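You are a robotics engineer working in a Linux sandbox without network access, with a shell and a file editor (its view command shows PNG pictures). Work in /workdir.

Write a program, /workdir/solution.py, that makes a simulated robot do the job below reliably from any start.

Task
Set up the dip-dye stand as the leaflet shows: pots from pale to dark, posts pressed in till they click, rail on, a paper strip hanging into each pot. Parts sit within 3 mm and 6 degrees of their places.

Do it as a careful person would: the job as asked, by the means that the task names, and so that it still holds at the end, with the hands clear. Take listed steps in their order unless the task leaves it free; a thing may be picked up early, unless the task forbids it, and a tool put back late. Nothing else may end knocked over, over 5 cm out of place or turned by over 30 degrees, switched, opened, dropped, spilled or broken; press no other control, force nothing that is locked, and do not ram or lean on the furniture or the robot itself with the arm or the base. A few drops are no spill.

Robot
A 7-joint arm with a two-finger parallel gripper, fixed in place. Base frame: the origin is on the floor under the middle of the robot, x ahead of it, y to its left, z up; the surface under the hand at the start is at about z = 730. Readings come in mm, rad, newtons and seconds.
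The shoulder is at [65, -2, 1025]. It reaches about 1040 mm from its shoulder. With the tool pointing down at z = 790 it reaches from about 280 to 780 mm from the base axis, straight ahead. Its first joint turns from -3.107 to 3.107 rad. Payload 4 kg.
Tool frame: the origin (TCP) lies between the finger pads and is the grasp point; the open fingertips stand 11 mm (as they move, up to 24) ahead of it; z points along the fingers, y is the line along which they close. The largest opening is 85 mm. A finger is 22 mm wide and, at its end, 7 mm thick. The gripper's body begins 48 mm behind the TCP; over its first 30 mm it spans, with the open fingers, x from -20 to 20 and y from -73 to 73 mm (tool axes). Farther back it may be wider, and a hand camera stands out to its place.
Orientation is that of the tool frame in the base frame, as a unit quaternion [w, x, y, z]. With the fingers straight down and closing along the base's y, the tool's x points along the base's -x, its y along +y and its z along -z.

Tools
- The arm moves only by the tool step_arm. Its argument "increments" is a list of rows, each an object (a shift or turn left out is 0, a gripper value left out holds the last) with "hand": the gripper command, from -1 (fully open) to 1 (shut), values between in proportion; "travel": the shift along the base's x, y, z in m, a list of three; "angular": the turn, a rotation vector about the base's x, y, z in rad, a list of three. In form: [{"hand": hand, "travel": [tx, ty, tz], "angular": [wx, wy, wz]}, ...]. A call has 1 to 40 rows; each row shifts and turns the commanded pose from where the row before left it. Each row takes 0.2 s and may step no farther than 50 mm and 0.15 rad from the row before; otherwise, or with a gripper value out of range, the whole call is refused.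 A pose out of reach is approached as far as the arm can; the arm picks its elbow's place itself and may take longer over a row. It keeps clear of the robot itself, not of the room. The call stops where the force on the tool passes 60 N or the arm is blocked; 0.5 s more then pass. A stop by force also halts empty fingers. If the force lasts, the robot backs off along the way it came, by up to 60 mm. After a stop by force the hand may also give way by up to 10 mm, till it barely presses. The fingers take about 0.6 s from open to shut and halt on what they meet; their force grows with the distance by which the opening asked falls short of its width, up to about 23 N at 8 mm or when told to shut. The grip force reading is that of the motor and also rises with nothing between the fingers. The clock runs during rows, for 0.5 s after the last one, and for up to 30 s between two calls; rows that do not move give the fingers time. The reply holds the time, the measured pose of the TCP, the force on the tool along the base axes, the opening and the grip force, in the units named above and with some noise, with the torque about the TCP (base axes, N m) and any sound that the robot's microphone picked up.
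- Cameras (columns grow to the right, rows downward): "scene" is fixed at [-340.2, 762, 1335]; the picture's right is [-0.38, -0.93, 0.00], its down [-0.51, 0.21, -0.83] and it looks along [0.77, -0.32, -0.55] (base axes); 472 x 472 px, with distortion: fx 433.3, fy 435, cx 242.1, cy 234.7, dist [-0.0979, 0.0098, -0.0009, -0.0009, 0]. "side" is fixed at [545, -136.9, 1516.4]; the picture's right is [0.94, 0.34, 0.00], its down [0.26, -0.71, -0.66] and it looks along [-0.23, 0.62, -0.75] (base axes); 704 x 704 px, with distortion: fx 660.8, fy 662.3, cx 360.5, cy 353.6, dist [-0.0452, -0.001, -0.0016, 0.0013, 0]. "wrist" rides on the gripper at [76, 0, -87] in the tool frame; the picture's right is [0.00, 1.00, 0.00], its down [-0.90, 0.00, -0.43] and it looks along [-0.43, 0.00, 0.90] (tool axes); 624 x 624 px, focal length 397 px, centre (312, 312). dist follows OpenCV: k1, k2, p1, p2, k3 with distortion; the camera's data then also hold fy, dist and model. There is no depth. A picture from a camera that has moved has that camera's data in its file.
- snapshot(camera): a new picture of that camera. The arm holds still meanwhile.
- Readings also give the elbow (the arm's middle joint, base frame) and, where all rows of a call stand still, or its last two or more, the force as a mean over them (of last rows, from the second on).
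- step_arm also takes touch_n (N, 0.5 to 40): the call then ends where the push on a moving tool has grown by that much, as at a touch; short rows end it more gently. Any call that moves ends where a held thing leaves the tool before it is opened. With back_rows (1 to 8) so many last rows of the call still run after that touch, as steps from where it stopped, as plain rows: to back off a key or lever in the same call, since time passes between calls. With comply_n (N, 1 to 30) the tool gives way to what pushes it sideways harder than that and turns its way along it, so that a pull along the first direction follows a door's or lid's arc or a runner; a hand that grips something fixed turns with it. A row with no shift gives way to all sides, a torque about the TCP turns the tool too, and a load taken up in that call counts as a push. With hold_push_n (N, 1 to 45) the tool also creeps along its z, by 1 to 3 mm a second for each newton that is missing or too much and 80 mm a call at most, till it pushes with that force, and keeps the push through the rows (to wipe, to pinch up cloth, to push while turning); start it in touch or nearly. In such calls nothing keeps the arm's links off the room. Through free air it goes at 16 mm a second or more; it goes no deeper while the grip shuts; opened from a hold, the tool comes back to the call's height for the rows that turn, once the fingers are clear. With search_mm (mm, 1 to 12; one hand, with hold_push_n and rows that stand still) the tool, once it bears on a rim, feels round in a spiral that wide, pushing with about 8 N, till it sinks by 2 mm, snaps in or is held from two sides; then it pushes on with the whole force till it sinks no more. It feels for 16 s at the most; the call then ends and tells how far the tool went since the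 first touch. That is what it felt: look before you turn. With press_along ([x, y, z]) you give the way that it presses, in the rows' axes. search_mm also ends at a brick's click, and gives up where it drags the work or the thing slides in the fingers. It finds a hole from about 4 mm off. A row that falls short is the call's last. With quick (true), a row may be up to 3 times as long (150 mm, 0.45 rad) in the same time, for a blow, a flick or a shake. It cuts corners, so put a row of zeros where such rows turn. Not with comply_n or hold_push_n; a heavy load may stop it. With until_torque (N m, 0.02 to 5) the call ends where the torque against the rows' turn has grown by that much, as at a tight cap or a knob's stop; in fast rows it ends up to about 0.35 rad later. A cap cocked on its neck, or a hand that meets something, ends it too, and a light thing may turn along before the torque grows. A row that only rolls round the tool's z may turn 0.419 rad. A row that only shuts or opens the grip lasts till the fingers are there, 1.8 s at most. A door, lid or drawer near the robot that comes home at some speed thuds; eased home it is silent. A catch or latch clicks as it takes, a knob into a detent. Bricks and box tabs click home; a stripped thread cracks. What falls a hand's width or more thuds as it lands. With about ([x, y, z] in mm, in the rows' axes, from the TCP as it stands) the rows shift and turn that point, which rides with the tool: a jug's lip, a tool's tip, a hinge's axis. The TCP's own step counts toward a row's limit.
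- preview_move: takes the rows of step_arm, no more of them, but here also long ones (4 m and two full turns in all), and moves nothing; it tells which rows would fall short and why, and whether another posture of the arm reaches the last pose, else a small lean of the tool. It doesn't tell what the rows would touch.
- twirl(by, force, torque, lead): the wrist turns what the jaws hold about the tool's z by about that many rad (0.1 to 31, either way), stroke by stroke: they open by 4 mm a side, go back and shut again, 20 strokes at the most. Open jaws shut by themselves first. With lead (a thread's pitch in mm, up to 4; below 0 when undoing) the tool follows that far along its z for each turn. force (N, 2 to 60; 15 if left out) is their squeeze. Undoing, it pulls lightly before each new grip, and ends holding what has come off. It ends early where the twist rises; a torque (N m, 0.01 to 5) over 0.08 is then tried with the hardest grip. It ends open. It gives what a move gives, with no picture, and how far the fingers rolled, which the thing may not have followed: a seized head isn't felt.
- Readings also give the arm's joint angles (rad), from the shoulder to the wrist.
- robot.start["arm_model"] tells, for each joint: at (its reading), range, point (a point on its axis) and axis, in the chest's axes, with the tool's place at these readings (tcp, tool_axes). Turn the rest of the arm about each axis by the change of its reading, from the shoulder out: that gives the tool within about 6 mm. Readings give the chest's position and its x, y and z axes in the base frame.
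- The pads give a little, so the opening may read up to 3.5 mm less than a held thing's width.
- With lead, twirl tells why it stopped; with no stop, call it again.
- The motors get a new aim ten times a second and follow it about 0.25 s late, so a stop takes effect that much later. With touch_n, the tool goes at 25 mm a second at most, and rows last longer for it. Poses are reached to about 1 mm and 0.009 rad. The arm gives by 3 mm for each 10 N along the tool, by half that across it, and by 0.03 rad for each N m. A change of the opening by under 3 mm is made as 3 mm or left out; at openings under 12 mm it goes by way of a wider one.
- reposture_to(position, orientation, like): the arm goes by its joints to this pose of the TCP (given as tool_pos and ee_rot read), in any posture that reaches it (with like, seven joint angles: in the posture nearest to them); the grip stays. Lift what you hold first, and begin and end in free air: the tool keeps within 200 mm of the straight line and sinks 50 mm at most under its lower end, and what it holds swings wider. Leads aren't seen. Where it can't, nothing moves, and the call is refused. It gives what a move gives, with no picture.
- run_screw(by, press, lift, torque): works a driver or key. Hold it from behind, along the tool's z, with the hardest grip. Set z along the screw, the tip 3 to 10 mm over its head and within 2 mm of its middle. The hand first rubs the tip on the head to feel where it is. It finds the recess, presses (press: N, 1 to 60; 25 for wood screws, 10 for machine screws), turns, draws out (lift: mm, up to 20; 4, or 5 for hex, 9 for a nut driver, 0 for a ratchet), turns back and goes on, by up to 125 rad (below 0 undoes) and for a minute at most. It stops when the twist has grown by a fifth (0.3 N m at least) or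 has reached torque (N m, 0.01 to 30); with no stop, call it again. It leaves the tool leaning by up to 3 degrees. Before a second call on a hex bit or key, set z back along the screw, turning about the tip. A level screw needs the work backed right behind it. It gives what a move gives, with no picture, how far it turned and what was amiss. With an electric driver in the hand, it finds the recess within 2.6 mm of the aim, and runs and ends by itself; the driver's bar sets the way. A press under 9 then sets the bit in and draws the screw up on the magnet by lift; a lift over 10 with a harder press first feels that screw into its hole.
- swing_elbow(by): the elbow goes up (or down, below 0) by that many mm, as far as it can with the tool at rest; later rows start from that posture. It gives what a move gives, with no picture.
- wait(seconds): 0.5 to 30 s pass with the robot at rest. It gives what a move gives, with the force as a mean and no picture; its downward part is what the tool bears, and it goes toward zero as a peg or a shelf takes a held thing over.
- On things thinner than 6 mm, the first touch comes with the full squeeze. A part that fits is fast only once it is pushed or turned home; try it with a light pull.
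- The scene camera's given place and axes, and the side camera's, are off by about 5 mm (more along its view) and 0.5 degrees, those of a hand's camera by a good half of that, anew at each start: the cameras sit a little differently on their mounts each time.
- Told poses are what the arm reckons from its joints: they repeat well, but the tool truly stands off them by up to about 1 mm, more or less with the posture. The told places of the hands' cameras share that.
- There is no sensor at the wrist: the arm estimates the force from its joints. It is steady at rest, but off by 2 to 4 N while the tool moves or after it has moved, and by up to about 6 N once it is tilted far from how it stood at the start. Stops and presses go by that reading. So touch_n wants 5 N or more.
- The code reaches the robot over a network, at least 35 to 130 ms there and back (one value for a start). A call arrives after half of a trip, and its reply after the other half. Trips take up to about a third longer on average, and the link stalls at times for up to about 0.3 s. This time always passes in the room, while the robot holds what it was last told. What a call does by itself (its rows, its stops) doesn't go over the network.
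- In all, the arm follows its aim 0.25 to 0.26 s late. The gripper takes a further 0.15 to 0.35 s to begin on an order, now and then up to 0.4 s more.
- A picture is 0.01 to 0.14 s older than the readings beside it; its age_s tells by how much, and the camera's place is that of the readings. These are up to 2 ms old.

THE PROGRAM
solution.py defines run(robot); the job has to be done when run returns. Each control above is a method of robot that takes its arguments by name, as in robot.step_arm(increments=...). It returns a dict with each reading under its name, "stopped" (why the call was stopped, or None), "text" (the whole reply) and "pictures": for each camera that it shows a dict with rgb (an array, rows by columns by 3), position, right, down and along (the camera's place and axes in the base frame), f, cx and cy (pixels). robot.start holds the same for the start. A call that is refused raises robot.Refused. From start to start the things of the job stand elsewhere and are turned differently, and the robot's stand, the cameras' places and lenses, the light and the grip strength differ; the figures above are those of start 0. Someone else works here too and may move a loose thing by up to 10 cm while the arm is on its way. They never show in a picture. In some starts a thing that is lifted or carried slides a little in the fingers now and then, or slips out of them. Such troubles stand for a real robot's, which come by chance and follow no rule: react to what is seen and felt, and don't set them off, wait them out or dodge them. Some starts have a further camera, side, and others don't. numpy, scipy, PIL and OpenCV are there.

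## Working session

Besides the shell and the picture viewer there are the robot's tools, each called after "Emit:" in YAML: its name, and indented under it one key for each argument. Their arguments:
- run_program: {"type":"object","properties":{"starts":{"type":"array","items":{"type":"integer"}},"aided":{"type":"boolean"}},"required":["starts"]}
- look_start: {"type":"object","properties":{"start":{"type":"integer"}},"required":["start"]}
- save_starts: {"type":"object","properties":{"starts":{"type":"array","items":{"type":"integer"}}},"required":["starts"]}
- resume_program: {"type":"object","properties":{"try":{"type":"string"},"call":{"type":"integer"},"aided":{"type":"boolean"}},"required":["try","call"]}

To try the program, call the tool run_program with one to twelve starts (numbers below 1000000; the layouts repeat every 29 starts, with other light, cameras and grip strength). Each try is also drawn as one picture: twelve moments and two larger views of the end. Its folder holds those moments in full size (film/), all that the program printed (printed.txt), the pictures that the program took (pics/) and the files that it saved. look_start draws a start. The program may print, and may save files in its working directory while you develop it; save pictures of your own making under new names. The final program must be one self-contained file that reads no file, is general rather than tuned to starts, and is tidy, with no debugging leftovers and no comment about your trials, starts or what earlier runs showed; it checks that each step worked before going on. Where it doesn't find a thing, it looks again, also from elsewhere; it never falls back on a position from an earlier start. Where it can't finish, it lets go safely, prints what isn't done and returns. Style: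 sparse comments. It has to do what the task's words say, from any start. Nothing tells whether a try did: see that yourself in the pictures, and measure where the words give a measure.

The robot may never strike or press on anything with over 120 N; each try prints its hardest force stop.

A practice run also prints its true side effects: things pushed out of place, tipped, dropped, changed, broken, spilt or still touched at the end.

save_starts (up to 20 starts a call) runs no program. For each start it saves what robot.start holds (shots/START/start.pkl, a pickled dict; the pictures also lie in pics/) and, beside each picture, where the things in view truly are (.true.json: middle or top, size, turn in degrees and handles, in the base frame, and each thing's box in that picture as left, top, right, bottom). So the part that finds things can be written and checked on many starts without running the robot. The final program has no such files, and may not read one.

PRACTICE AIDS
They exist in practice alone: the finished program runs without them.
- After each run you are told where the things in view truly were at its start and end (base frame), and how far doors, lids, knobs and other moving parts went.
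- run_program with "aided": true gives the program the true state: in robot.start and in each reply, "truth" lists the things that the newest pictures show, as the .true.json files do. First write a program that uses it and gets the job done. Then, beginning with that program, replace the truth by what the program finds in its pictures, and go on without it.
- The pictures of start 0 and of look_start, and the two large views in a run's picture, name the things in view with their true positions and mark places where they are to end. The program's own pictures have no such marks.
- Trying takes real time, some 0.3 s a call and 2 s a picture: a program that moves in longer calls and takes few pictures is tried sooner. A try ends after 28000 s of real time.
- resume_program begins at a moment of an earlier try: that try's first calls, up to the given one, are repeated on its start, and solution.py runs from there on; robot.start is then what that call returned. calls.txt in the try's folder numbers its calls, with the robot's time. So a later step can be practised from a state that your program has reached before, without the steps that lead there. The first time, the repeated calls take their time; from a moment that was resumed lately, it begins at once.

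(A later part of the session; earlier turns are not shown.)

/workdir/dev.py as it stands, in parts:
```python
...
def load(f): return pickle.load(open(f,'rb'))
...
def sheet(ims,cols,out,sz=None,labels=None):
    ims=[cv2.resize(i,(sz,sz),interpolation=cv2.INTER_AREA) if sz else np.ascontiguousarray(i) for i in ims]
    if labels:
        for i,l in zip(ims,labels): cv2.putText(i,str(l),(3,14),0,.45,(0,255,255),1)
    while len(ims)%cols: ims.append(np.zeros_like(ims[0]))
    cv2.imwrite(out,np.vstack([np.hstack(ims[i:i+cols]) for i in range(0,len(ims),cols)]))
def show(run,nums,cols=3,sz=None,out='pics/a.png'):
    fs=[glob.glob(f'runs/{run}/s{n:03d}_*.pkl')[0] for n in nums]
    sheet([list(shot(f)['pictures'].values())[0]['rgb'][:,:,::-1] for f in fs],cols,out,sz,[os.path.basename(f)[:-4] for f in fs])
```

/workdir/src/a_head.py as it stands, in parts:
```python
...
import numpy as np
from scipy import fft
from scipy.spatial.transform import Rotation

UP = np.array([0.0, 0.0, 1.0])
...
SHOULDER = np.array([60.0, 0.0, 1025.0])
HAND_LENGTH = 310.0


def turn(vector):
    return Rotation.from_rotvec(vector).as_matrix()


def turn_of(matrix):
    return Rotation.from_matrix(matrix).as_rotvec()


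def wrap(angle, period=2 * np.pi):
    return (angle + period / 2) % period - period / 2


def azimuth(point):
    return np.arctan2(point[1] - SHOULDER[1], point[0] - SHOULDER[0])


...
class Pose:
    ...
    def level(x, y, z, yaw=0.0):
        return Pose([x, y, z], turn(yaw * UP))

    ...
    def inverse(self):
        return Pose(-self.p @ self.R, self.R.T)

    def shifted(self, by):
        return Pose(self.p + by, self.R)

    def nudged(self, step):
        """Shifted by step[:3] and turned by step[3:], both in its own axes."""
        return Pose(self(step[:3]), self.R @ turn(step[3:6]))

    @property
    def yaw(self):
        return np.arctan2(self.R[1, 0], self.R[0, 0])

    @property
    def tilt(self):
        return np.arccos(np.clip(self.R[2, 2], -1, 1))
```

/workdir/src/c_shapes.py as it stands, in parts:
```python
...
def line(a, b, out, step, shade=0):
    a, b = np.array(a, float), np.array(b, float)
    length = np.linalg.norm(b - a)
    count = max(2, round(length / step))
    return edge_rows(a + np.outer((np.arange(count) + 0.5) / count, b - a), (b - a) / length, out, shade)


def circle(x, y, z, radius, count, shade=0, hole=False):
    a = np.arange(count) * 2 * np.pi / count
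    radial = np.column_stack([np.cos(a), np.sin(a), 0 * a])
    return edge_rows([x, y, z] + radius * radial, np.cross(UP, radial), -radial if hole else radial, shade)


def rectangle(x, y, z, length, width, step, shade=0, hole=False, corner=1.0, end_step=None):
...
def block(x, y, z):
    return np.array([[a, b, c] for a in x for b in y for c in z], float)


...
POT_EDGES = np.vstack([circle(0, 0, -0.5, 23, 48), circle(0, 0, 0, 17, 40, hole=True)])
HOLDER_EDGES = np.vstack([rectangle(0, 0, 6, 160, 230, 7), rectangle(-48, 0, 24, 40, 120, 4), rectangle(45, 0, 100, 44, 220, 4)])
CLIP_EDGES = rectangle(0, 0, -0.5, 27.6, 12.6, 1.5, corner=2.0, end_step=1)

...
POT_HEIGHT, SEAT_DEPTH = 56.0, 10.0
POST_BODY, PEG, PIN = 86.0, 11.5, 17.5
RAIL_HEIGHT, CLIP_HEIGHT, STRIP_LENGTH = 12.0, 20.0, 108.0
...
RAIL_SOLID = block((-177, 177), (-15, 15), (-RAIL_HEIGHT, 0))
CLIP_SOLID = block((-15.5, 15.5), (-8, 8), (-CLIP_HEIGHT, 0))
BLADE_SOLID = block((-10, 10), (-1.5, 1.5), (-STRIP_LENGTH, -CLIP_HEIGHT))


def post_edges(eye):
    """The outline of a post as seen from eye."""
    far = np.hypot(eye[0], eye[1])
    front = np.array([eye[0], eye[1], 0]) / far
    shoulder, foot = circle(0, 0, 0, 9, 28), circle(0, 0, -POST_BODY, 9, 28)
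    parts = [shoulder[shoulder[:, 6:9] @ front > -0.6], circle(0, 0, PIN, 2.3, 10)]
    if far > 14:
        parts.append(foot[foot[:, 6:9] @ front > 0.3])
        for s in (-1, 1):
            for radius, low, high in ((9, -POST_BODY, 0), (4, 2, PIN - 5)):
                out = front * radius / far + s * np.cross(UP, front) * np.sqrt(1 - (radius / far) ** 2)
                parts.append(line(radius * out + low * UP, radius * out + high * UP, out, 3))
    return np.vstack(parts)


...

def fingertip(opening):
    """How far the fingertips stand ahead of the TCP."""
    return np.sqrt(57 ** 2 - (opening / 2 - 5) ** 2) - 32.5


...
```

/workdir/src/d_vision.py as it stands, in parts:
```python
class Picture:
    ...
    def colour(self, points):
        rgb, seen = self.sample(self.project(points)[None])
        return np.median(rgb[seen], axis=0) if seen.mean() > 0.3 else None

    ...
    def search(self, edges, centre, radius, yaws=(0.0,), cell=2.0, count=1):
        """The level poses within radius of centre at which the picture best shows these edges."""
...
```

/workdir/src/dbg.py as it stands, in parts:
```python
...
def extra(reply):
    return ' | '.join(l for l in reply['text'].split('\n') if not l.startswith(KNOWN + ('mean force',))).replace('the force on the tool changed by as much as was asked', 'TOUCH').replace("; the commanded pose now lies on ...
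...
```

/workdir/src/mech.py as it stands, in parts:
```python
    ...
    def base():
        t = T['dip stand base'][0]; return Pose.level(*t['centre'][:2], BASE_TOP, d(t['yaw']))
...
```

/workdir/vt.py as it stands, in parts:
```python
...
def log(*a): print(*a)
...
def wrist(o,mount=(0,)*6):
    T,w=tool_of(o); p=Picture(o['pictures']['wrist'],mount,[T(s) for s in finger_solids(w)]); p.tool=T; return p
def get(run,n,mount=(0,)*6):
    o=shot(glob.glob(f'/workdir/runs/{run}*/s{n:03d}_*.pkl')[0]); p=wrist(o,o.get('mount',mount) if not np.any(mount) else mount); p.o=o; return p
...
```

```bash
cd /workdir; ls runs/007_start1 | head -120 | tr '\n' ' '; echo; cut -c1-260 runs/007_start1/log.txt | sed -n 1,40p
```

```text
calls.txt film film.png log.txt pics printed.txt s001_over.pkl s002_pot_hover.pkl s003_pot_at.pkl s004_pot_up.pkl s005_pot_over.pkl s006_pot_in.pkl s007_pot_done.pkl s008_pot_hover.pkl s009_pot_at.pkl s010_pot_up.pkl s011_pot_over.pkl s012_pot_in.pkl s013_pot_done.pkl s014_pot_hover.pkl s015_pot_at.pkl s016_pot_up.pkl s017_pot_over.pkl s018_pot_in.pkl s019_pot_done.pkl s020_pot_hover.pkl s021_pot_at.pkl s022_pot_up.pkl s023_pot_over.pkl s024_pot_in.pkl s025_pot_done.pkl s026_pot_hover.pkl s027_pot_at.pkl s028_pot_up.pkl s029_pot_over.pkl s030_pot_in.pkl s031_pot_done.pkl s032_post_hover.pkl s033_post_at.pkl s034_post_up.pkl s035_post_over.pkl s036_post_touch.pkl s037_post_in.pkl s038_post_done.pkl s039_post_hover.pkl s040_post_at.pkl s041_post_up.pkl s042_post_over.pkl s043_post_touch.pkl s044_post_in.pkl s045_post_done.pkl s046_rail_hover.pkl s047_rail_at.pkl s048_rail_up.pkl s049_rail_over.pkl s050_rail_in.pkl s051_rail_done.pkl s052_strip_hover.pkl s053_strip_at.pkl s054_strip_up.pkl s055_strip_over.pkl s056_strip_tip.pkl s057_strip_in.pkl s058_strip_done.pkl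 s059_strip_hover.pkl s060_strip_at.pkl s061_strip_up.pkl s062_strip_over.pkl s063_strip_tip.pkl s064_strip_in.pkl s065_strip_done.pkl s066_strip_hover.pkl s067_strip_at.pkl s068_strip_up.pkl s069_strip_over.pkl s070_strip_tip.pkl s071_strip_in.pkl s072_strip_done.pkl s073_strip_hover.pkl s074_strip_at.pkl s075_strip_up.pkl s076_strip_over.pkl s077_strip_tip.pkl s078_strip_in.pkl s079_strip_done.pkl s080_strip_hover.pkl s081_strip_at.pkl s082_strip_up.pkl s083_strip_over.pkl s084_strip_tip.pkl s085_strip_in.pkl s086_strip_done.pkl solution.py 
  send 26 {} None to [ 368.6  370.2 1045.7] err [ 0.  -0.3  0.2] [-0.06  0.13 -0.03] F [-1.   1.7  0.9] w 85.2 0.1 [ 1.1  0.2  0.3  1.6 -0.1  1.   0. ] 
  PIC 1 over
POT cream
  send 11 {} -0.5058823529411764 to [197.5 610.7 882.4] err [-0.3 -0.6 -0.3] [ 0.1   0.08 -0.1 ] F [-2.9 -0.8  0.1] w 64.3 0.2 [ 1.4  0.6  0.1  1.7 -0.1  0.3  0.1] 
  PIC 2 pot_hover
   TRUE [([198.0, 613.0, 762.0], -51.0, 0)]
  send 2 {} None to [197.5 610.7 822.4] err [0.  0.1 0.2] [ 0.17 -0.01 -0.11] F [-0.6 -1.2  0.2] w 64.3 0.1 [ 1.4  0.7  0.   1.7 -0.1  0.2  0.1] 
  send 3 {} None to [197.5 610.7 782.4] err [-0.6 -0.4 -0.5] [ 0.08  0.1  -0.17] F [-0.8 -0.5  0.9] w 64.0 0.0 [ 1.4  0.8  0.   1.7 -0.1  0.1  0.1] 
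  PIC 3 pot_at
   TRUE [([198.0, 613.0, 762.0], -51.0, 0)]
  fingers 0 w 44.8 25.1 F [-0.9 -0.7  0.9] [196.9 610.2 782.4] 
  send 5 {} None to [197.5 610.7 872.4] err [-0.6 -0.6 -0. ] [ 0.08  0.1  -0.17] F [-0.3  0.  -2.1] w 44.8 25.7 [ 1.4  0.6  0.   1.7 -0.1  0.3  0.1] 
  PIC 4 pot_up
   TRUE [([198.0, 613.0, 852.0], -51.0, 0)]
  send 24 {} None to [272.5 427.4 814.4] err [-0.6  0.  -0.5] [ 0.29  0.05 -0.11] F [-1.1  1.  -1.5] w 44.8 25.8 [ 0.3  0.9 -0.8  1.8  0.2  0.6  1.4] 
  PIC 5 pot_over
   TRUE [([270.0, 429.0, 794.0], 10.0, 0)]
  send 12 {'touch_n': 8} None to [272.5 427.4 789.4] err [-0.1  0.   5.2] [ 0.18  0.09 -0.08] F [ 0.   0.7 -0.4] w 44.8 25.5 [ 0.3  0.9 -0.8  1.8  0.2  0.6  1.4] stopped in row 12: TOUCH
  PIC 6 pot_in
   TRUE [([270.0, 429.0, 774.0], 10.0, 0)]
  fingers 62 w 62.8 0.0 F [-0.2  0.9 -0.5] [272.4 427.4 794.6] 
  send 3 {} None to [272.5 427.4 884.4] err [-0.6  0.   0.6] [-0.12 -0.3  -0.16] F [-0.4 -1.  -1.8] w 62.8 0.2 [ 0.3  0.8 -0.9  1.7  0.1  0.8  1.4] 
  PIC 7 pot_done
   TRUE [([270.0, 429.0, 774.0], 10.0, 0)]
POT yellow
  send 9 {} -0.5058823529411764 to [ 33.1 591.7 882.4] err [-0.   0.2  0.2] [-0.16 -0.    0.07] F [ 0.1  0.9 -0.1] w 62.8 0.1 [ 1.6  0.6  0.   1.8 -0.   0.3  0. ] 
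  PIC 8 pot_hover
   TRUE [([33.0, 594.0, 762.0], -51.0, 0)]
  send 2 {} None to [ 33.1 591.7 822.4] err [ 0.1 -0.7  0.2] [-0.16 -0.    0.07] F [-2.3  1.1 -1.8] w 62.8 0.1 [ 1.6  0.7  0.   1.8 -0.   0.1  0. ] 
  send 3 {} None to [ 33.1 591.7 782.4] err [-0.  -0.2 -0.4] [-0.09  0.08  0.09] F [0.  1.4 0.9] w 62.8 0.0 [ 1.6  0.8 -0.   1.9 -0.   0.   0. ] 
  PIC 9 pot_at
   TRUE [([33.0, 594.0, 762.0], -51.0, 0)]
  fingers 0 w 44.8 25.6 F [-0.1  1.1  0.9] [ 33.1 591.2 782.3] 
  send 5 {} None to [ 33.1 591.7 872.4] err [-0.3 -0.6 -0.1] [-0.16 -0.    0.07] F [-1.3  0.7 -2.1] w 44.8 25.5 [ 1.6  0.6  0.   1.8 -0.   0.3  0. ] 
  PIC 10 pot_up
   TRUE [([33.0, 594.0, 852.0], -51.0, 0)]
  send 23 {} None to [314.1 389.9 814.4] err [-0.2 -0.3 -0.5] [-0.14 -0.2   0.12] F [-0.4  2.2 -0.2] w 44.4 24.9 [ 0.2  0.9 -0.8  1.8  0.2  0.7  1.4] 
  PIC 11 pot_over
   TRUE [([312.0, 391.0, 793.0], -2.0, 0)]
  send 12 {'touch_n': 8} None to [314.1 389.9 789.4] err [-0.1 -0.4  5.3] [-0.14 -0.2   0.12] F [-0.6  0.1  1.2] w 44.4 24.9 [ 0.2  1.  -0.8  1.8  0.3  0.7  1.4] stopped in row 12: TOUCH
```

View /workdir/start0/pics/000_side.png

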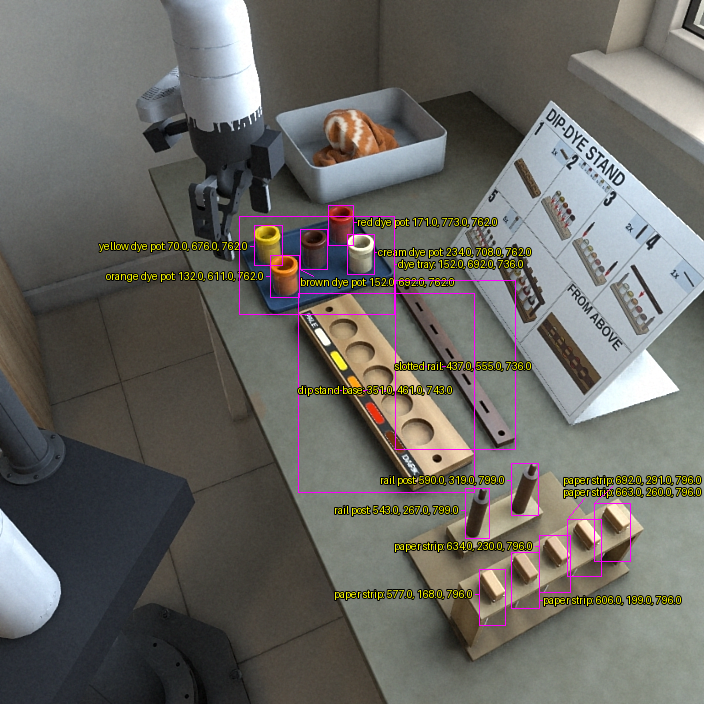

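```bash
cd /workdir; python -c "
from dev import *
show('007_start1',[3,5,33,35,47,49,53,55,62],3,480)"
```

```text
(no output)
```

View /workdir/pics/a.png

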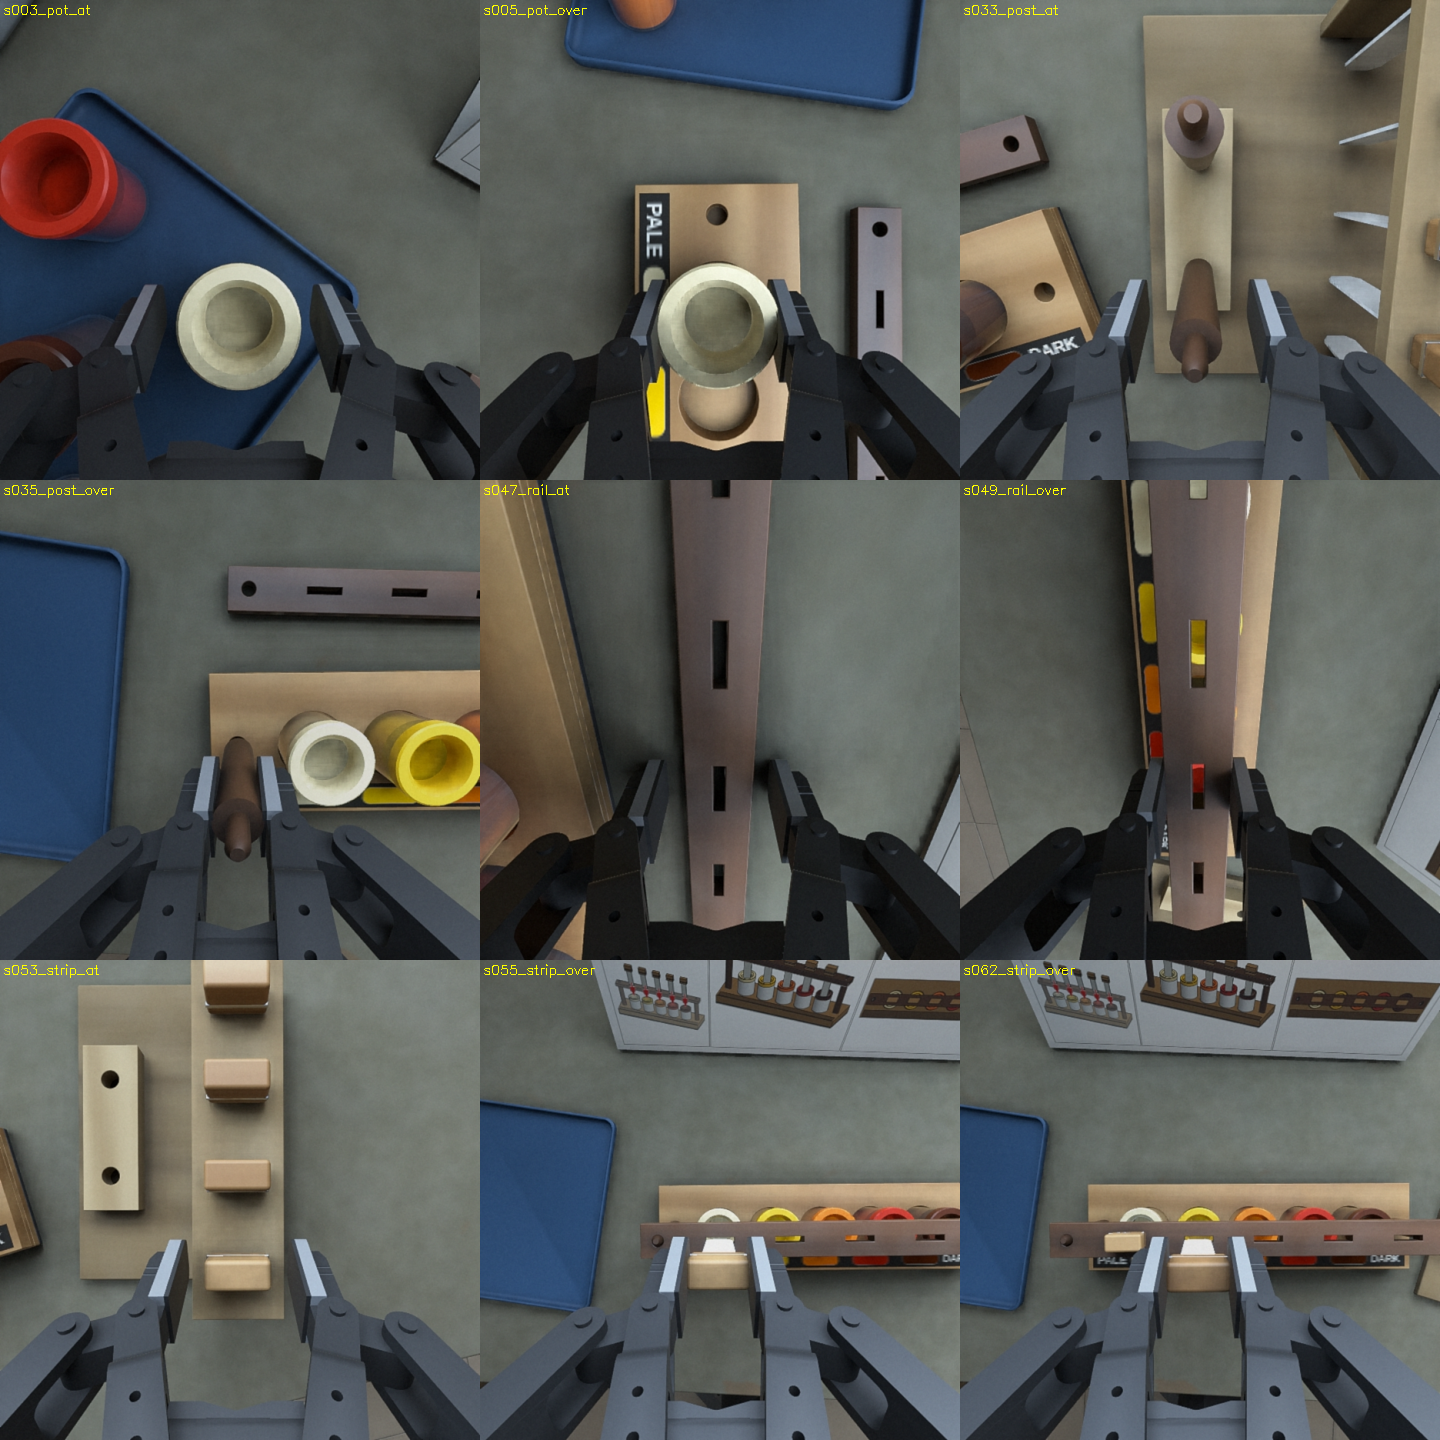

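```bash
cd /workdir; cat > /tmp/t1.py <<'E'
import sys; sys.path.insert(0,'/workdir')
from vt import *
M=np.r_[.55,-2.7,-8.5,np.radians([.09,.01,.02])]
ims=[]
for n in (54,55,61,62,69,83):
    p=get('007',n,M)
    im=np.clip(p.rgb[:,:,::-1],0,255).astype(np.uint8)
    raw=p.o['pictures']['wrist']['rgb'][:,:,::-1]
    ims.append(cv2.resize(raw[320:450,250:380],None,fx=4,fy=4,interpolation=cv2.INTER_CUBIC))
sheet(ims,3,'pics/a.png')
E
python /tmp/t1.py; grep -A22 "^POST" runs/007_start1/log.txt | cut -c1-330 | grep -v PIC | grep -i -A3 touch
```

```text
  send 16 {'touch_n': 8} None to [232.7 461.4 821.8] err [-0.8 -1.  15.4] [ 0.09  0.07 -0.03] F [-2.5 -0.3  0.6] w 18.0 25.3 [ 1.1  0.6 -0.3  1.9  0.6  0.5 -0.9] stopped in row 9: TOUCH
   TRUE [([234.0, 462.0, 812.0], -42.0, 1), ([594.0, 208.0, 799.0], -59.0, 0)]
  send 5 {'hold_push_n': 30, 'search_mm': 3, 'press_along': [0, 0, -1]} None to [231.9 460.4 837.2] err [ -0.2   1.  -30.3] [ 0.53 -0.9   0.  ] F [-3.3 -1.   1.8] w 18.0 25.6 [ 1.2  0.6 -0.2  1.9  0.6  0.4 -1. ] the tool went since the first touch: [-0.3, 0.7, -30.6] | heard: snap | stopped in row 5: it sank and bears again, or 
   TRUE [([233.0, 462.0, 802.0], -42.0, 0), ([594.0, 208.0, 799.0], -59.0, 0)]
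  fingers 45 w 44.4 0.1 F [-3.3 -1.5  2.1] [231.5 461.2 807.1] 
  send 4 {} None to [232.7 461.4 926.8] err [-0.4  0.1  0.4] [ 0.3  -0.08 -0.13] F [-0.3  2.8 -4.2] w 44.8 0.1 [ 1.   0.4 -0.4  1.8  0.4  0.7 -0.8] 
--
  send 16 {'touch_n': 8} None to [473.5 244.6 821.8] err [0.2 0.7 6.3] [ 0.04  0.18 -0.02] F [-3.3  0.1  1.8] w 18.0 25.8 [ 0.2  0.6 -0.3  2.   0.3  0.4  0.1] stopped in row 15: TOUCH
   TRUE [([233.0, 462.0, 802.0], -42.0, 0), ([475.0, 246.0, 803.0], -58.0, 1)]
  send 5 {'hold_push_n': 30, 'search_mm': 3, 'press_along': [0, 0, -1]} None to [473.7 245.3 828.1] err [ 2.1  2.2 -1.8] [ 0.08  0.08 -0.87] F [-5.6 -1.   7.4] w 17.6 25.9 [ 0.2  0.6 -0.3  1.9  0.3  0.4  0.1] the tool went since the first touch: [1.6, 1.7, -1.5]
   TRUE [([233.0, 462.0, 802.0], -42.0, 0), ([476.0, 248.0, 803.0], -54.0, 2)]
  fingers 45 w 45.6 0.0 F [-2.8 -0.1 -1.3] [475.6 247.2 826.6] 
  send 4 {} None to [473.5 244.6 926.8] err [ 0.1 -1.6 -3.9] [-0.04 -0.16  0.72] F [-1.8  1.1 -0.8] w 45.6 0.0 [ 0.1  0.4 -0.5  1.8  0.2  0.7  0.2] 
```

View /workdir/pics/a.png

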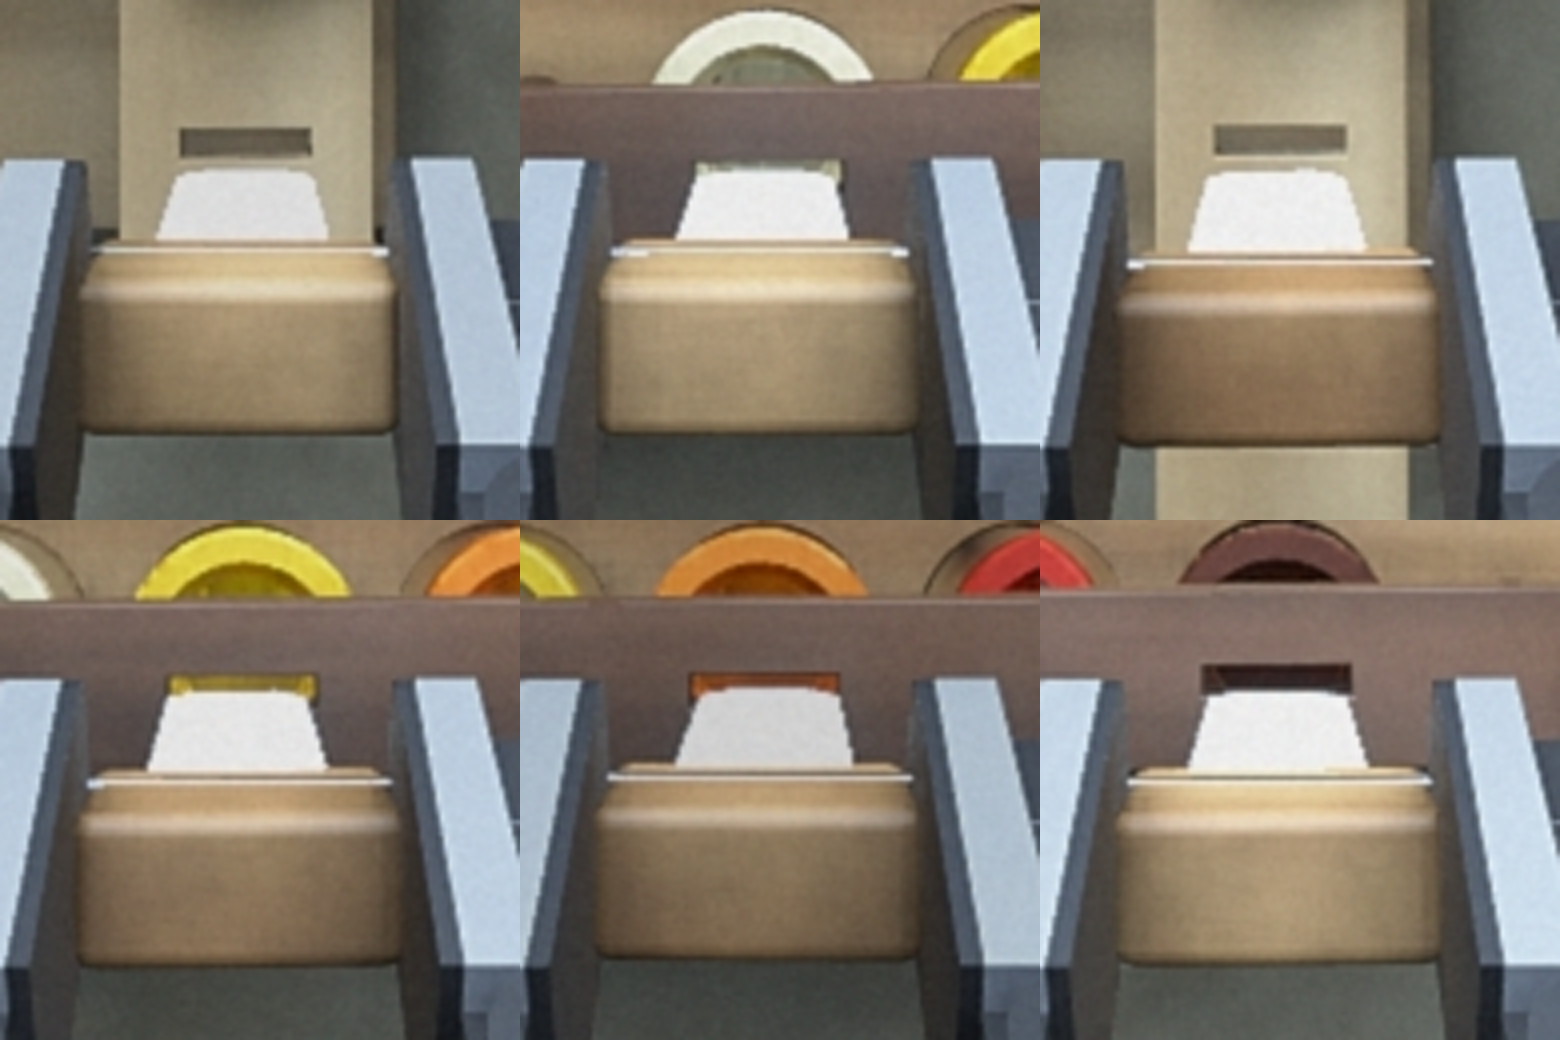

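```bash
cd /workdir; ls shots/0 shots/0/pics; cat > /tmp/t2.py <<'E'
import sys; sys.path.insert(0,'/workdir')
from vt import *
S={};C={}
for s in range(29):
    o=load(f'shots/{s}/start.pkl')
    T={}
    for f in glob.glob(f'shots/{s}/pics/*.true.json'):
        j=json.load(open(f)); j=j['things'] if isinstance(j,dict) and 'things' in j else j
        G={}
        for t in j: G.setdefault(t['name'],[]).append(t)
        for k,v in G.items():
            if len(v)>len(T.get(k,[])): T[k]=v
    b=T['dip stand base'][0]; B=Pose.level(*b['centre'][:2],756,np.radians(b['yaw']))
    for k,v in T.items():
        for t in v:
            if 'centre' not in t: continue
            q=B.inverse()(t['centre']); S.setdefault(k if 'pot' not in k else 'pot',[]).append([q[0],q[1],np.degrees(wrap(np.radians(t.get('yaw',0))-B.yaw,np.pi))])
            if 'pot' in k:
                for cam,d in o['pictures'].items():
                    if cam!='wrist': continue
                    p=wrist(o); P=Pose([*t['centre'][:2],790]); f=p.search(POT_EDGES,P.p,20)
                    if f and f[0][0]>.6:
                        c=p.colour(f[0][1](circle(0,0,0,20,40)[:,:3]))
                        if c is not None: C.setdefault(k,[]).append(c)
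    if s==0: print({k:v[0] for k,v in T.items() if 'leaf' in k or 'tray' in k})
for k,v in S.items():
    v=np.array(v); print(k,len(v),v.min(0).round(),v.max(0).round(),v.mean(0).round())
for k,v in C.items():
    v=np.array(v); top=v.max(1); a=(2*v[:,0]-v[:,1]-v[:,2])/2/top; b=np.sqrt(3)/2*(v[:,1]-v[:,2])/top; l=np.log(top)
    print(k,len(v),'a %.2f±%.2f b %.2f±%.2f l %.2f±%.2f'%(a.mean(),a.std(),b.mean(),b.std(),l.mean(),l.std()), (v/top[:,None]).mean(0), top.min(), top.max())
E
python /tmp/t2.py
```

```text
shots/0:
pics
start.pkl

shots/0/pics:
000_scene.json
000_scene.png
000_scene.true.json
000_side.json
000_side.png
000_side.true.json
000_wrist.json
000_wrist.png
000_wrist.true.json
{'dye tray': {'name': 'dye tray', 'centre': [152.0, 692.0, 736.0], 'size': [190.0, 230.0, 12.0], 'yaw': -46.0, 'tilt': 0, 'foot_top_z': [730.0, 742.0], 'box': [488, 0, 624, 287]}}
dip stand base 29 [0. 0. 0.] [0. 0. 0.] [0. 0. 0.]
pot 145 [-405.  -91.  -20.] [-212.  223.   12.] [-317.   45.   -5.]
slotted rail 29 [-37.  97. -21.] [ 76. 140.  17.] [ 15. 118.  -2.]
paper strip 145 [ 309. -170.  -27.] [409. 168.  11.] [354.   0.  -7.]
rail post 58 [229. -85. -27.] [304. 108.  11.] [262.  12.  -7.]
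dye tray 12 [-343.  -20.  -20.] [-278.  143.    3.] [-315.   48.   -6.]
dip stand leaflet 7 [-20. 296. -23.] [ 61. 333.  -2.] [ 28. 308. -12.]
strip holder 13 [281. -53. -21.] [332.  54.   8.] [308.   2.  -7.]
orange dye pot 11 a 0.45±0.12 b 0.22±0.11 l 5.45±0.05 [1.   0.67 0.42] 212.10936 253.46007
cream dye pot 4 a 0.02±0.01 b 0.04±0.01 l 5.47±0.07 [1.   1.   0.95] 213.30943 254.36148
yellow dye pot 5 a 0.39±0.04 b 0.48±0.05 l 5.40±0.05 [1.   0.88 0.34] 203.16559 232.15671
red dye pot 3 a 0.53±0.06 b 0.00±0.01 l 5.22±0.02 [1.   0.48 0.47] 178.83829 188.88873
brown dye pot 5 a 0.09±0.06 b -0.05±0.02 l 4.80±0.11 [1.   0.87 0.93] 104.609726 142.58124
```

```bash
cd /workdir; cat > /tmp/t3.py <<'E'
import sys; sys.path.insert(0,'/workdir')
from vt import *
r=[]
for s in range(29):
    T={}
    for f in glob.glob(f'shots/{s}/pics/*.true.json'):
        j=json.load(open(f)); j=j['things'] if isinstance(j,dict) and 'things' in j else j
        for t in j: T[t['name']]=t
    o=load(f'shots/{s}/start.pkl')
    b=T['dip stand base']; t=T['slotted rail']
    B=Pose.level(*b['centre'][:2],756,np.radians(b['yaw']))
    r.append([np.hypot(t['centre'][0]-60,t['centre'][1]),np.hypot(b['centre'][0]-60,b['centre'][1]),np.degrees(B.yaw+np.pi-azimuth(B.p)),np.degrees(np.radians(t['yaw'])+np.pi-azimuth(t['centre'])),*o['tool_pos']])
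r=np.array(r); print(r.min(0),r.max(0))
print(o.keys()); print(o['text'][:1500])
M=np.r_[.55,-2.7,-8.5,np.radians([.09,.01,.02])]
ims=[]
for n in (7,13,19,25,35,38):
    p=get('007',n,M)
    raw=p.o['pictures']['wrist']['rgb'][:,:,::-1]
    ims.append(raw)
sheet(ims,3,'pics/a.png',520)
E
python /tmp/t3.py
```

```text
[556.13 451.14  59.88  59.26 -14.8  104.1  989.9 ] [ 705.73  583.15  106.39   96.53  489.1   459.4  1096.3 ]
dict_keys(['stopped', 'text', 'clock', 'tool_pos', 'ee_rot', 'ft_force', 'wrist_torque', 'width', 'finger_force', 'joint angles', 'elbow', 'chest position', 'chest axes', 'pictures', 'arm_model'])
clock: 0.0
tool_pos: [360.5, 286.1, 1065.2]
ee_rot: [0.0, 0.001, 1.0, 0.001]
ft_force: [0.0, 0.0, 0.0]
wrist_torque: [0.0, 0.0, 0.0]
width: 85.2
finger_force: 0.1
joint angles: [0.689, 0.257, -0.089, 1.499, 0.023, 1.386, 2.36]
elbow: [144.9, 63.1, 1432.0]
chest position: [0.1, 0.1, 1024.8]
chest axes: [[1.0, 0.0, 0.0], [0.0, 1.0, 0.0], [0.0, 0.0, 1.0]]
```

View /workdir/pics/a.png

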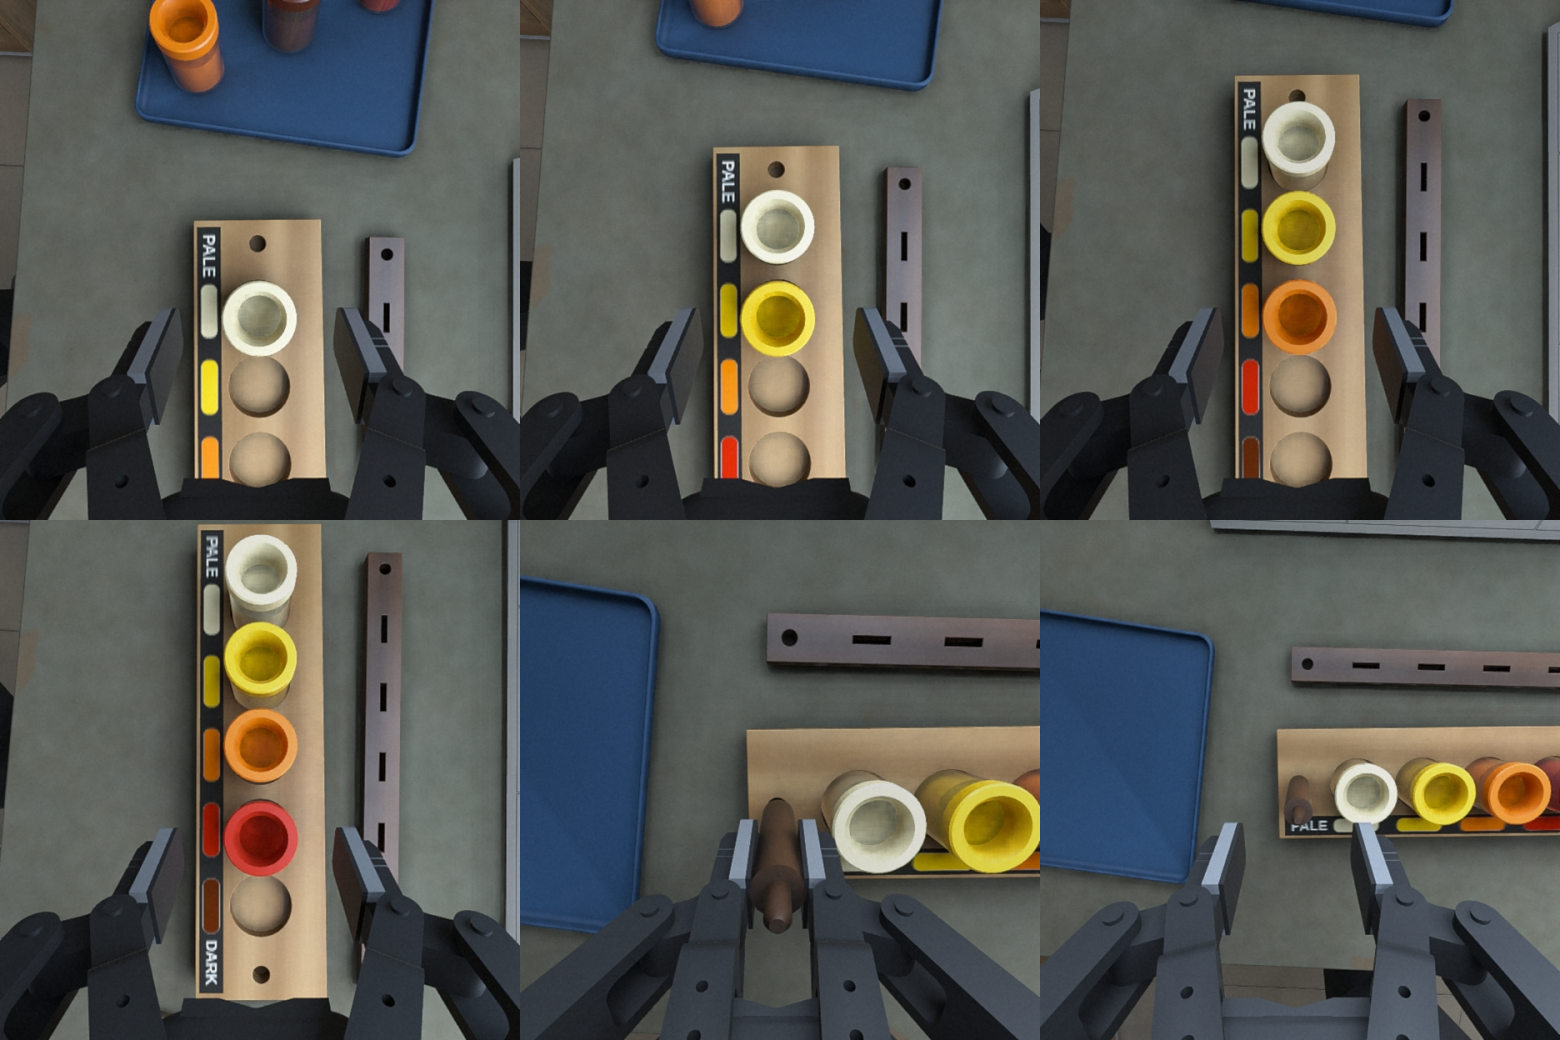

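```bash
cd /workdir; python - <<'E'
import re
s=open('src/a_head.py').read()
s=s.replace("from scipy import fft\n","from scipy import fft\nfrom scipy.optimize import linear_sum_assignment\n")
s=s.replace("HAND_LENGTH = 310.0\n","HAND_LENGTH, ARM_LENGTH = 310.0, 712.0\n")
s=s.replace('''def turn(vector):''','''class Trouble(Exception):
    """A step did not work."""


def turn(vector):''')
s=s.replace('''    @property
    def yaw(self):''','''    def lifted(self, by):
        return self.shifted(by * UP)

    def turned(self, by):
        return Pose(self.p, turn(by * UP) @ self.R)

    def levelled(self):
        return Pose.level(*self.p, self.yaw)

    def apart(self, other):
        return np.linalg.norm((self.p - other.p)[:2])

    @property
    def yaw(self):''')
open('src/a_head.py','w').write(s)
s=open('src/c_shapes.py').read()
i=s.index('def post_edges'); j=s.index('def fingertip')
s=s[:i]+'''def flanks(eye, radius, low, high, step):
    """The two lines that bound an upright cylinder as seen from eye."""
    far = np.hypot(eye[0], eye[1])
    if far < radius + 5:
        return np.zeros((0, 10))
    front = np.array([eye[0], eye[1], 0]) / far
    outs = [front * radius / far + s * np.cross(UP, front) * np.sqrt(1 - (radius / far) ** 2) for s in (-1, 1)]
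    return np.vstack([line(radius * out + low * UP, radius * out + high * UP, out, step) for out in outs])


def near_arc(eye, radius, z, count):
    rim = circle(0, 0, z, radius, count)
    return rim[rim[:, 6:9] @ eye > radius + 5]


def post_edges(eye):
    shoulder = circle(0, 0, 0, 9, 28)
    shoulder = shoulder[shoulder[:, 6:9] @ eye > -0.6 * np.hypot(eye[0], eye[1])]
    return np.vstack([shoulder, circle(0, 0, PIN, 2.3, 10), near_arc(eye, 9, -POST_BODY, 28),
                      flanks(eye, 9, -POST_BODY, 0, 3), flanks(eye, 4, 2, PIN - 5, 3)])


def held_pot_edges(eye):
    return np.vstack([POT_EDGES, near_arc(eye, 22, -POT_HEIGHT, 48)])


def clip_edges(eye):
    """A clip's top, with the foot of the side that faces the eye."""
    side = np.sign(eye[0])
    foot = line([side * 6.3, -11, -CLIP_HEIGHT], [side * 6.3, 11, -CLIP_HEIGHT], [side, 0, 0], 3)
    return np.vstack([CLIP_EDGES, foot]) if abs(eye[0]) > 25 else CLIP_EDGES


def held_strip_edges(eye):
    """The clip's rear edge and what shows of the paper under it."""
    shown = max(-CLIP_HEIGHT - 6.5 * (eye[2] + CLIP_HEIGHT) / max(eye[0] - 6.5, 1) - 5, -90)
    return np.vstack([line([-6, -11, -0.7], [-6, 11, -0.7], [-1, 0, 0], 2),
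                      line([6, -7, -CLIP_HEIGHT], [6, 7, -CLIP_HEIGHT], [0, 0, -1], 2, -1),
                      line([0.5, -4, -STRIP_LENGTH], [0.5, 4, -STRIP_LENGTH], [0, 0, -1], 0.7, 1)]
                     + [line([0.5, s * 10, -96], [0.5, s * 10, shown], [0, s, 0], 4, 1) for s in (-1, 1)])


'''+s[j:]
s=s.replace("CLIP_EDGES = rectangle(0, 0, -0.5, 27.6, 12.6, 1.5, corner=2.0, end_step=1)","CLIP_EDGES = rectangle(0, 0, -0.5, 12.3, 27.2, 1, corner=2.0, end_step=1.5)")
s=s.replace("CLIP_SOLID = block((-15.5, 15.5), (-8, 8), (-CLIP_HEIGHT, 0))","CLIP_SOLID = block((-8, 8), (-15.5, 15.5), (-CLIP_HEIGHT, 0))")
s=s.replace("BLADE_SOLID = block((-10, 10), (-1.5, 1.5), (-STRIP_LENGTH, -CLIP_HEIGHT))","BLADE_SOLID = block((-2, 2), (-11, 11), (-STRIP_LENGTH, -CLIP_HEIGHT))")
open('src/c_shapes.py','w').write(s)
E
cat > src/b_arm.py <<'E'


def hand_for(opening):
    return float(np.clip(1 - opening / 42.5, -1, 1))


def overreach(tool):
    """How much nearer to the robot this pose of the tool would have to lie."""
    wrist = tool.p - HAND_LENGTH * tool.R[:, 2] - SHOULDER
    return np.hypot(wrist[0], wrist[1]) - np.sqrt(ARM_LENGTH ** 2 - wrist[2] ** 2)


def within_reach(tool):
    way = turn(azimuth(tool.p - HAND_LENGTH * tool.R[:, 2]) * UP)[:, 0]
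    return tool.shifted(-max(overreach(tool), 0) * way)


def between(start, goal, step):
    """Eased poses from start to goal, turning the way that keeps the wrist off its stop."""
    def split(pose):
        near = azimuth(pose.p) + 0.5
        heading = near + wrap(np.arctan2(pose.R[0, 1], -pose.R[1, 1]) - near)
        return heading, turn(-heading * UP) @ pose.R

    (h0, S0), (h1, S1) = split(start), split(goal)
    rest = turn_of(S1 @ S0.T)
    angle = abs(h1 - h0) + np.linalg.norm(rest)
    count = int(np.ceil(1.3 * max(np.linalg.norm(goal.p - start.p) / step, angle / (step * 0.003)))) or 1
    t = np.arange(1, count + 1) / count
    t = t - 0.3 * np.sin(2 * np.pi * t) / (2 * np.pi)
    return [Pose(start.p + s * (goal.p - start.p), turn((h0 + s * (h1 - h0)) * UP) @ turn(s * rest) @ S0) for s in t]


class Arm:
    def __init__(self, robot):
        self.robot = robot
        self.heard = ''
        self.read(robot.start)
        self.aim = self.tool

    def read(self, reply):
        w, x, y, z = reply['ee_rot']
        self.tool = Pose(reply['tool_pos'], Rotation.from_quat([x, y, z, w]).as_matrix())
        self.width = reply['width']
        self.heard += ' '.join(line for line in reply['text'].splitlines() if line.startswith('heard'))
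        return reply

    def send(self, poses, opening=None, **options):
        """Runs one call and tells whether it ran to its end."""
        rows, last = [], self.aim
        for pose in poses:
            rows.append({'travel': ((pose.p - last.p) / 1000).tolist(), 'angular': turn_of(pose.R @ last.R.T).tolist()})
            if opening is not None:
                rows[-1]['hand'] = hand_for(opening)
            last = pose
        reply = self.read(self.robot.step_arm(increments=rows, **options))
        astray = np.linalg.norm(self.tool.p - last.p) > 2.5 or np.linalg.norm(turn_of(self.tool.R @ last.R.T)) > 0.012
        self.aim = self.tool if reply['stopped'] or astray else last
        log('  send', len(rows), options, opening, 'to', last.p.round(1), 'err', (self.tool.p - last.p).round(1), np.degrees(turn_of(self.tool.R @ last.R.T)).round(2), 'F', reply['ft_force'], 'w', self.width, 'q', np.round(reply['joint angles'], 1), 't', reply['clock'], extra(reply))  #DBG
        return not reply['stopped']

    def move(self, *goals, step=48.0, opening=None, **options):
        poses, last = [], self.aim
        for goal in goals:
            poses += between(last, goal, step)
            last = goal
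        return all(self.send(poses[i:i + 40], opening, **options) for i in range(0, len(poses), 40))

    def go(self, *goals, **options):
        if not self.move(*goals, **options) or np.linalg.norm(self.tool.p - goals[-1].p) > 15:
            raise Trouble('the arm was stopped on its way')

    def travel(self, goal, level, **options):
        """Up to level, across, and down to goal."""
        ends = [end.lifted(level - end.p[2]) for end in (self.aim, goal) if end.p[2] < level - 2]
        self.go(*[within_reach(pose) for pose in ends + [goal]], **options)

    def sink(self, depth, step, force):
        """Lowers the tool and tells whether it touched something."""
        count = max(int(np.ceil(depth / step)), 1)
        return not self.send([self.aim.lifted(-depth * (i + 1) / count) for i in range(count)], touch_n=force)

    def steer(self, goal, gain):
        """The aim that takes the tool this share of the way to goal, and all the way to its height."""
        miss = goal.p - self.tool.p
        return Pose(self.aim.p + miss * [gain, gain, 1], turn(gain * turn_of(goal.R @ self.tool.R.T)) @ self.aim.R)

    def fingers(self, opening):
        reply = self.read(self.robot.step_arm(increments=[{'hand': hand_for(opening)}]))
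        log('  fingers', opening, 'w', self.width, reply['finger_force'], 'F', reply['ft_force'], self.tool.p, extra(reply))  #DBG
E
cat > src/e_parts.py <<'E'


class Part:
    """A part's x axis is the heading of the hand that holds it; place is its pose on the base."""
    roll = 2 * np.pi
    pad = np.array([0.0, 0.0, 5.0])
    lean = 15
    pace = 40
    slack = 0.35
    home = (310, 0)

    def __init__(self, name, x, z, yaw):
        self.name, self.place = name, Pose.level(x, 0, z, yaw)

    def facing(self, pose):
        """The same pose, with its x axis turned away from the robot as far as its shape allows."""
        return pose.turned(wrap(azimuth(pose.p) + 0.3 - pose.yaw, self.roll) - (azimuth(pose.p) + 0.3 - pose.yaw) * -0 - wrap(azimuth(pose.p) + 0.3 - pose.yaw, self.roll) * 0)
E
echo
```

```text
(no output)
```

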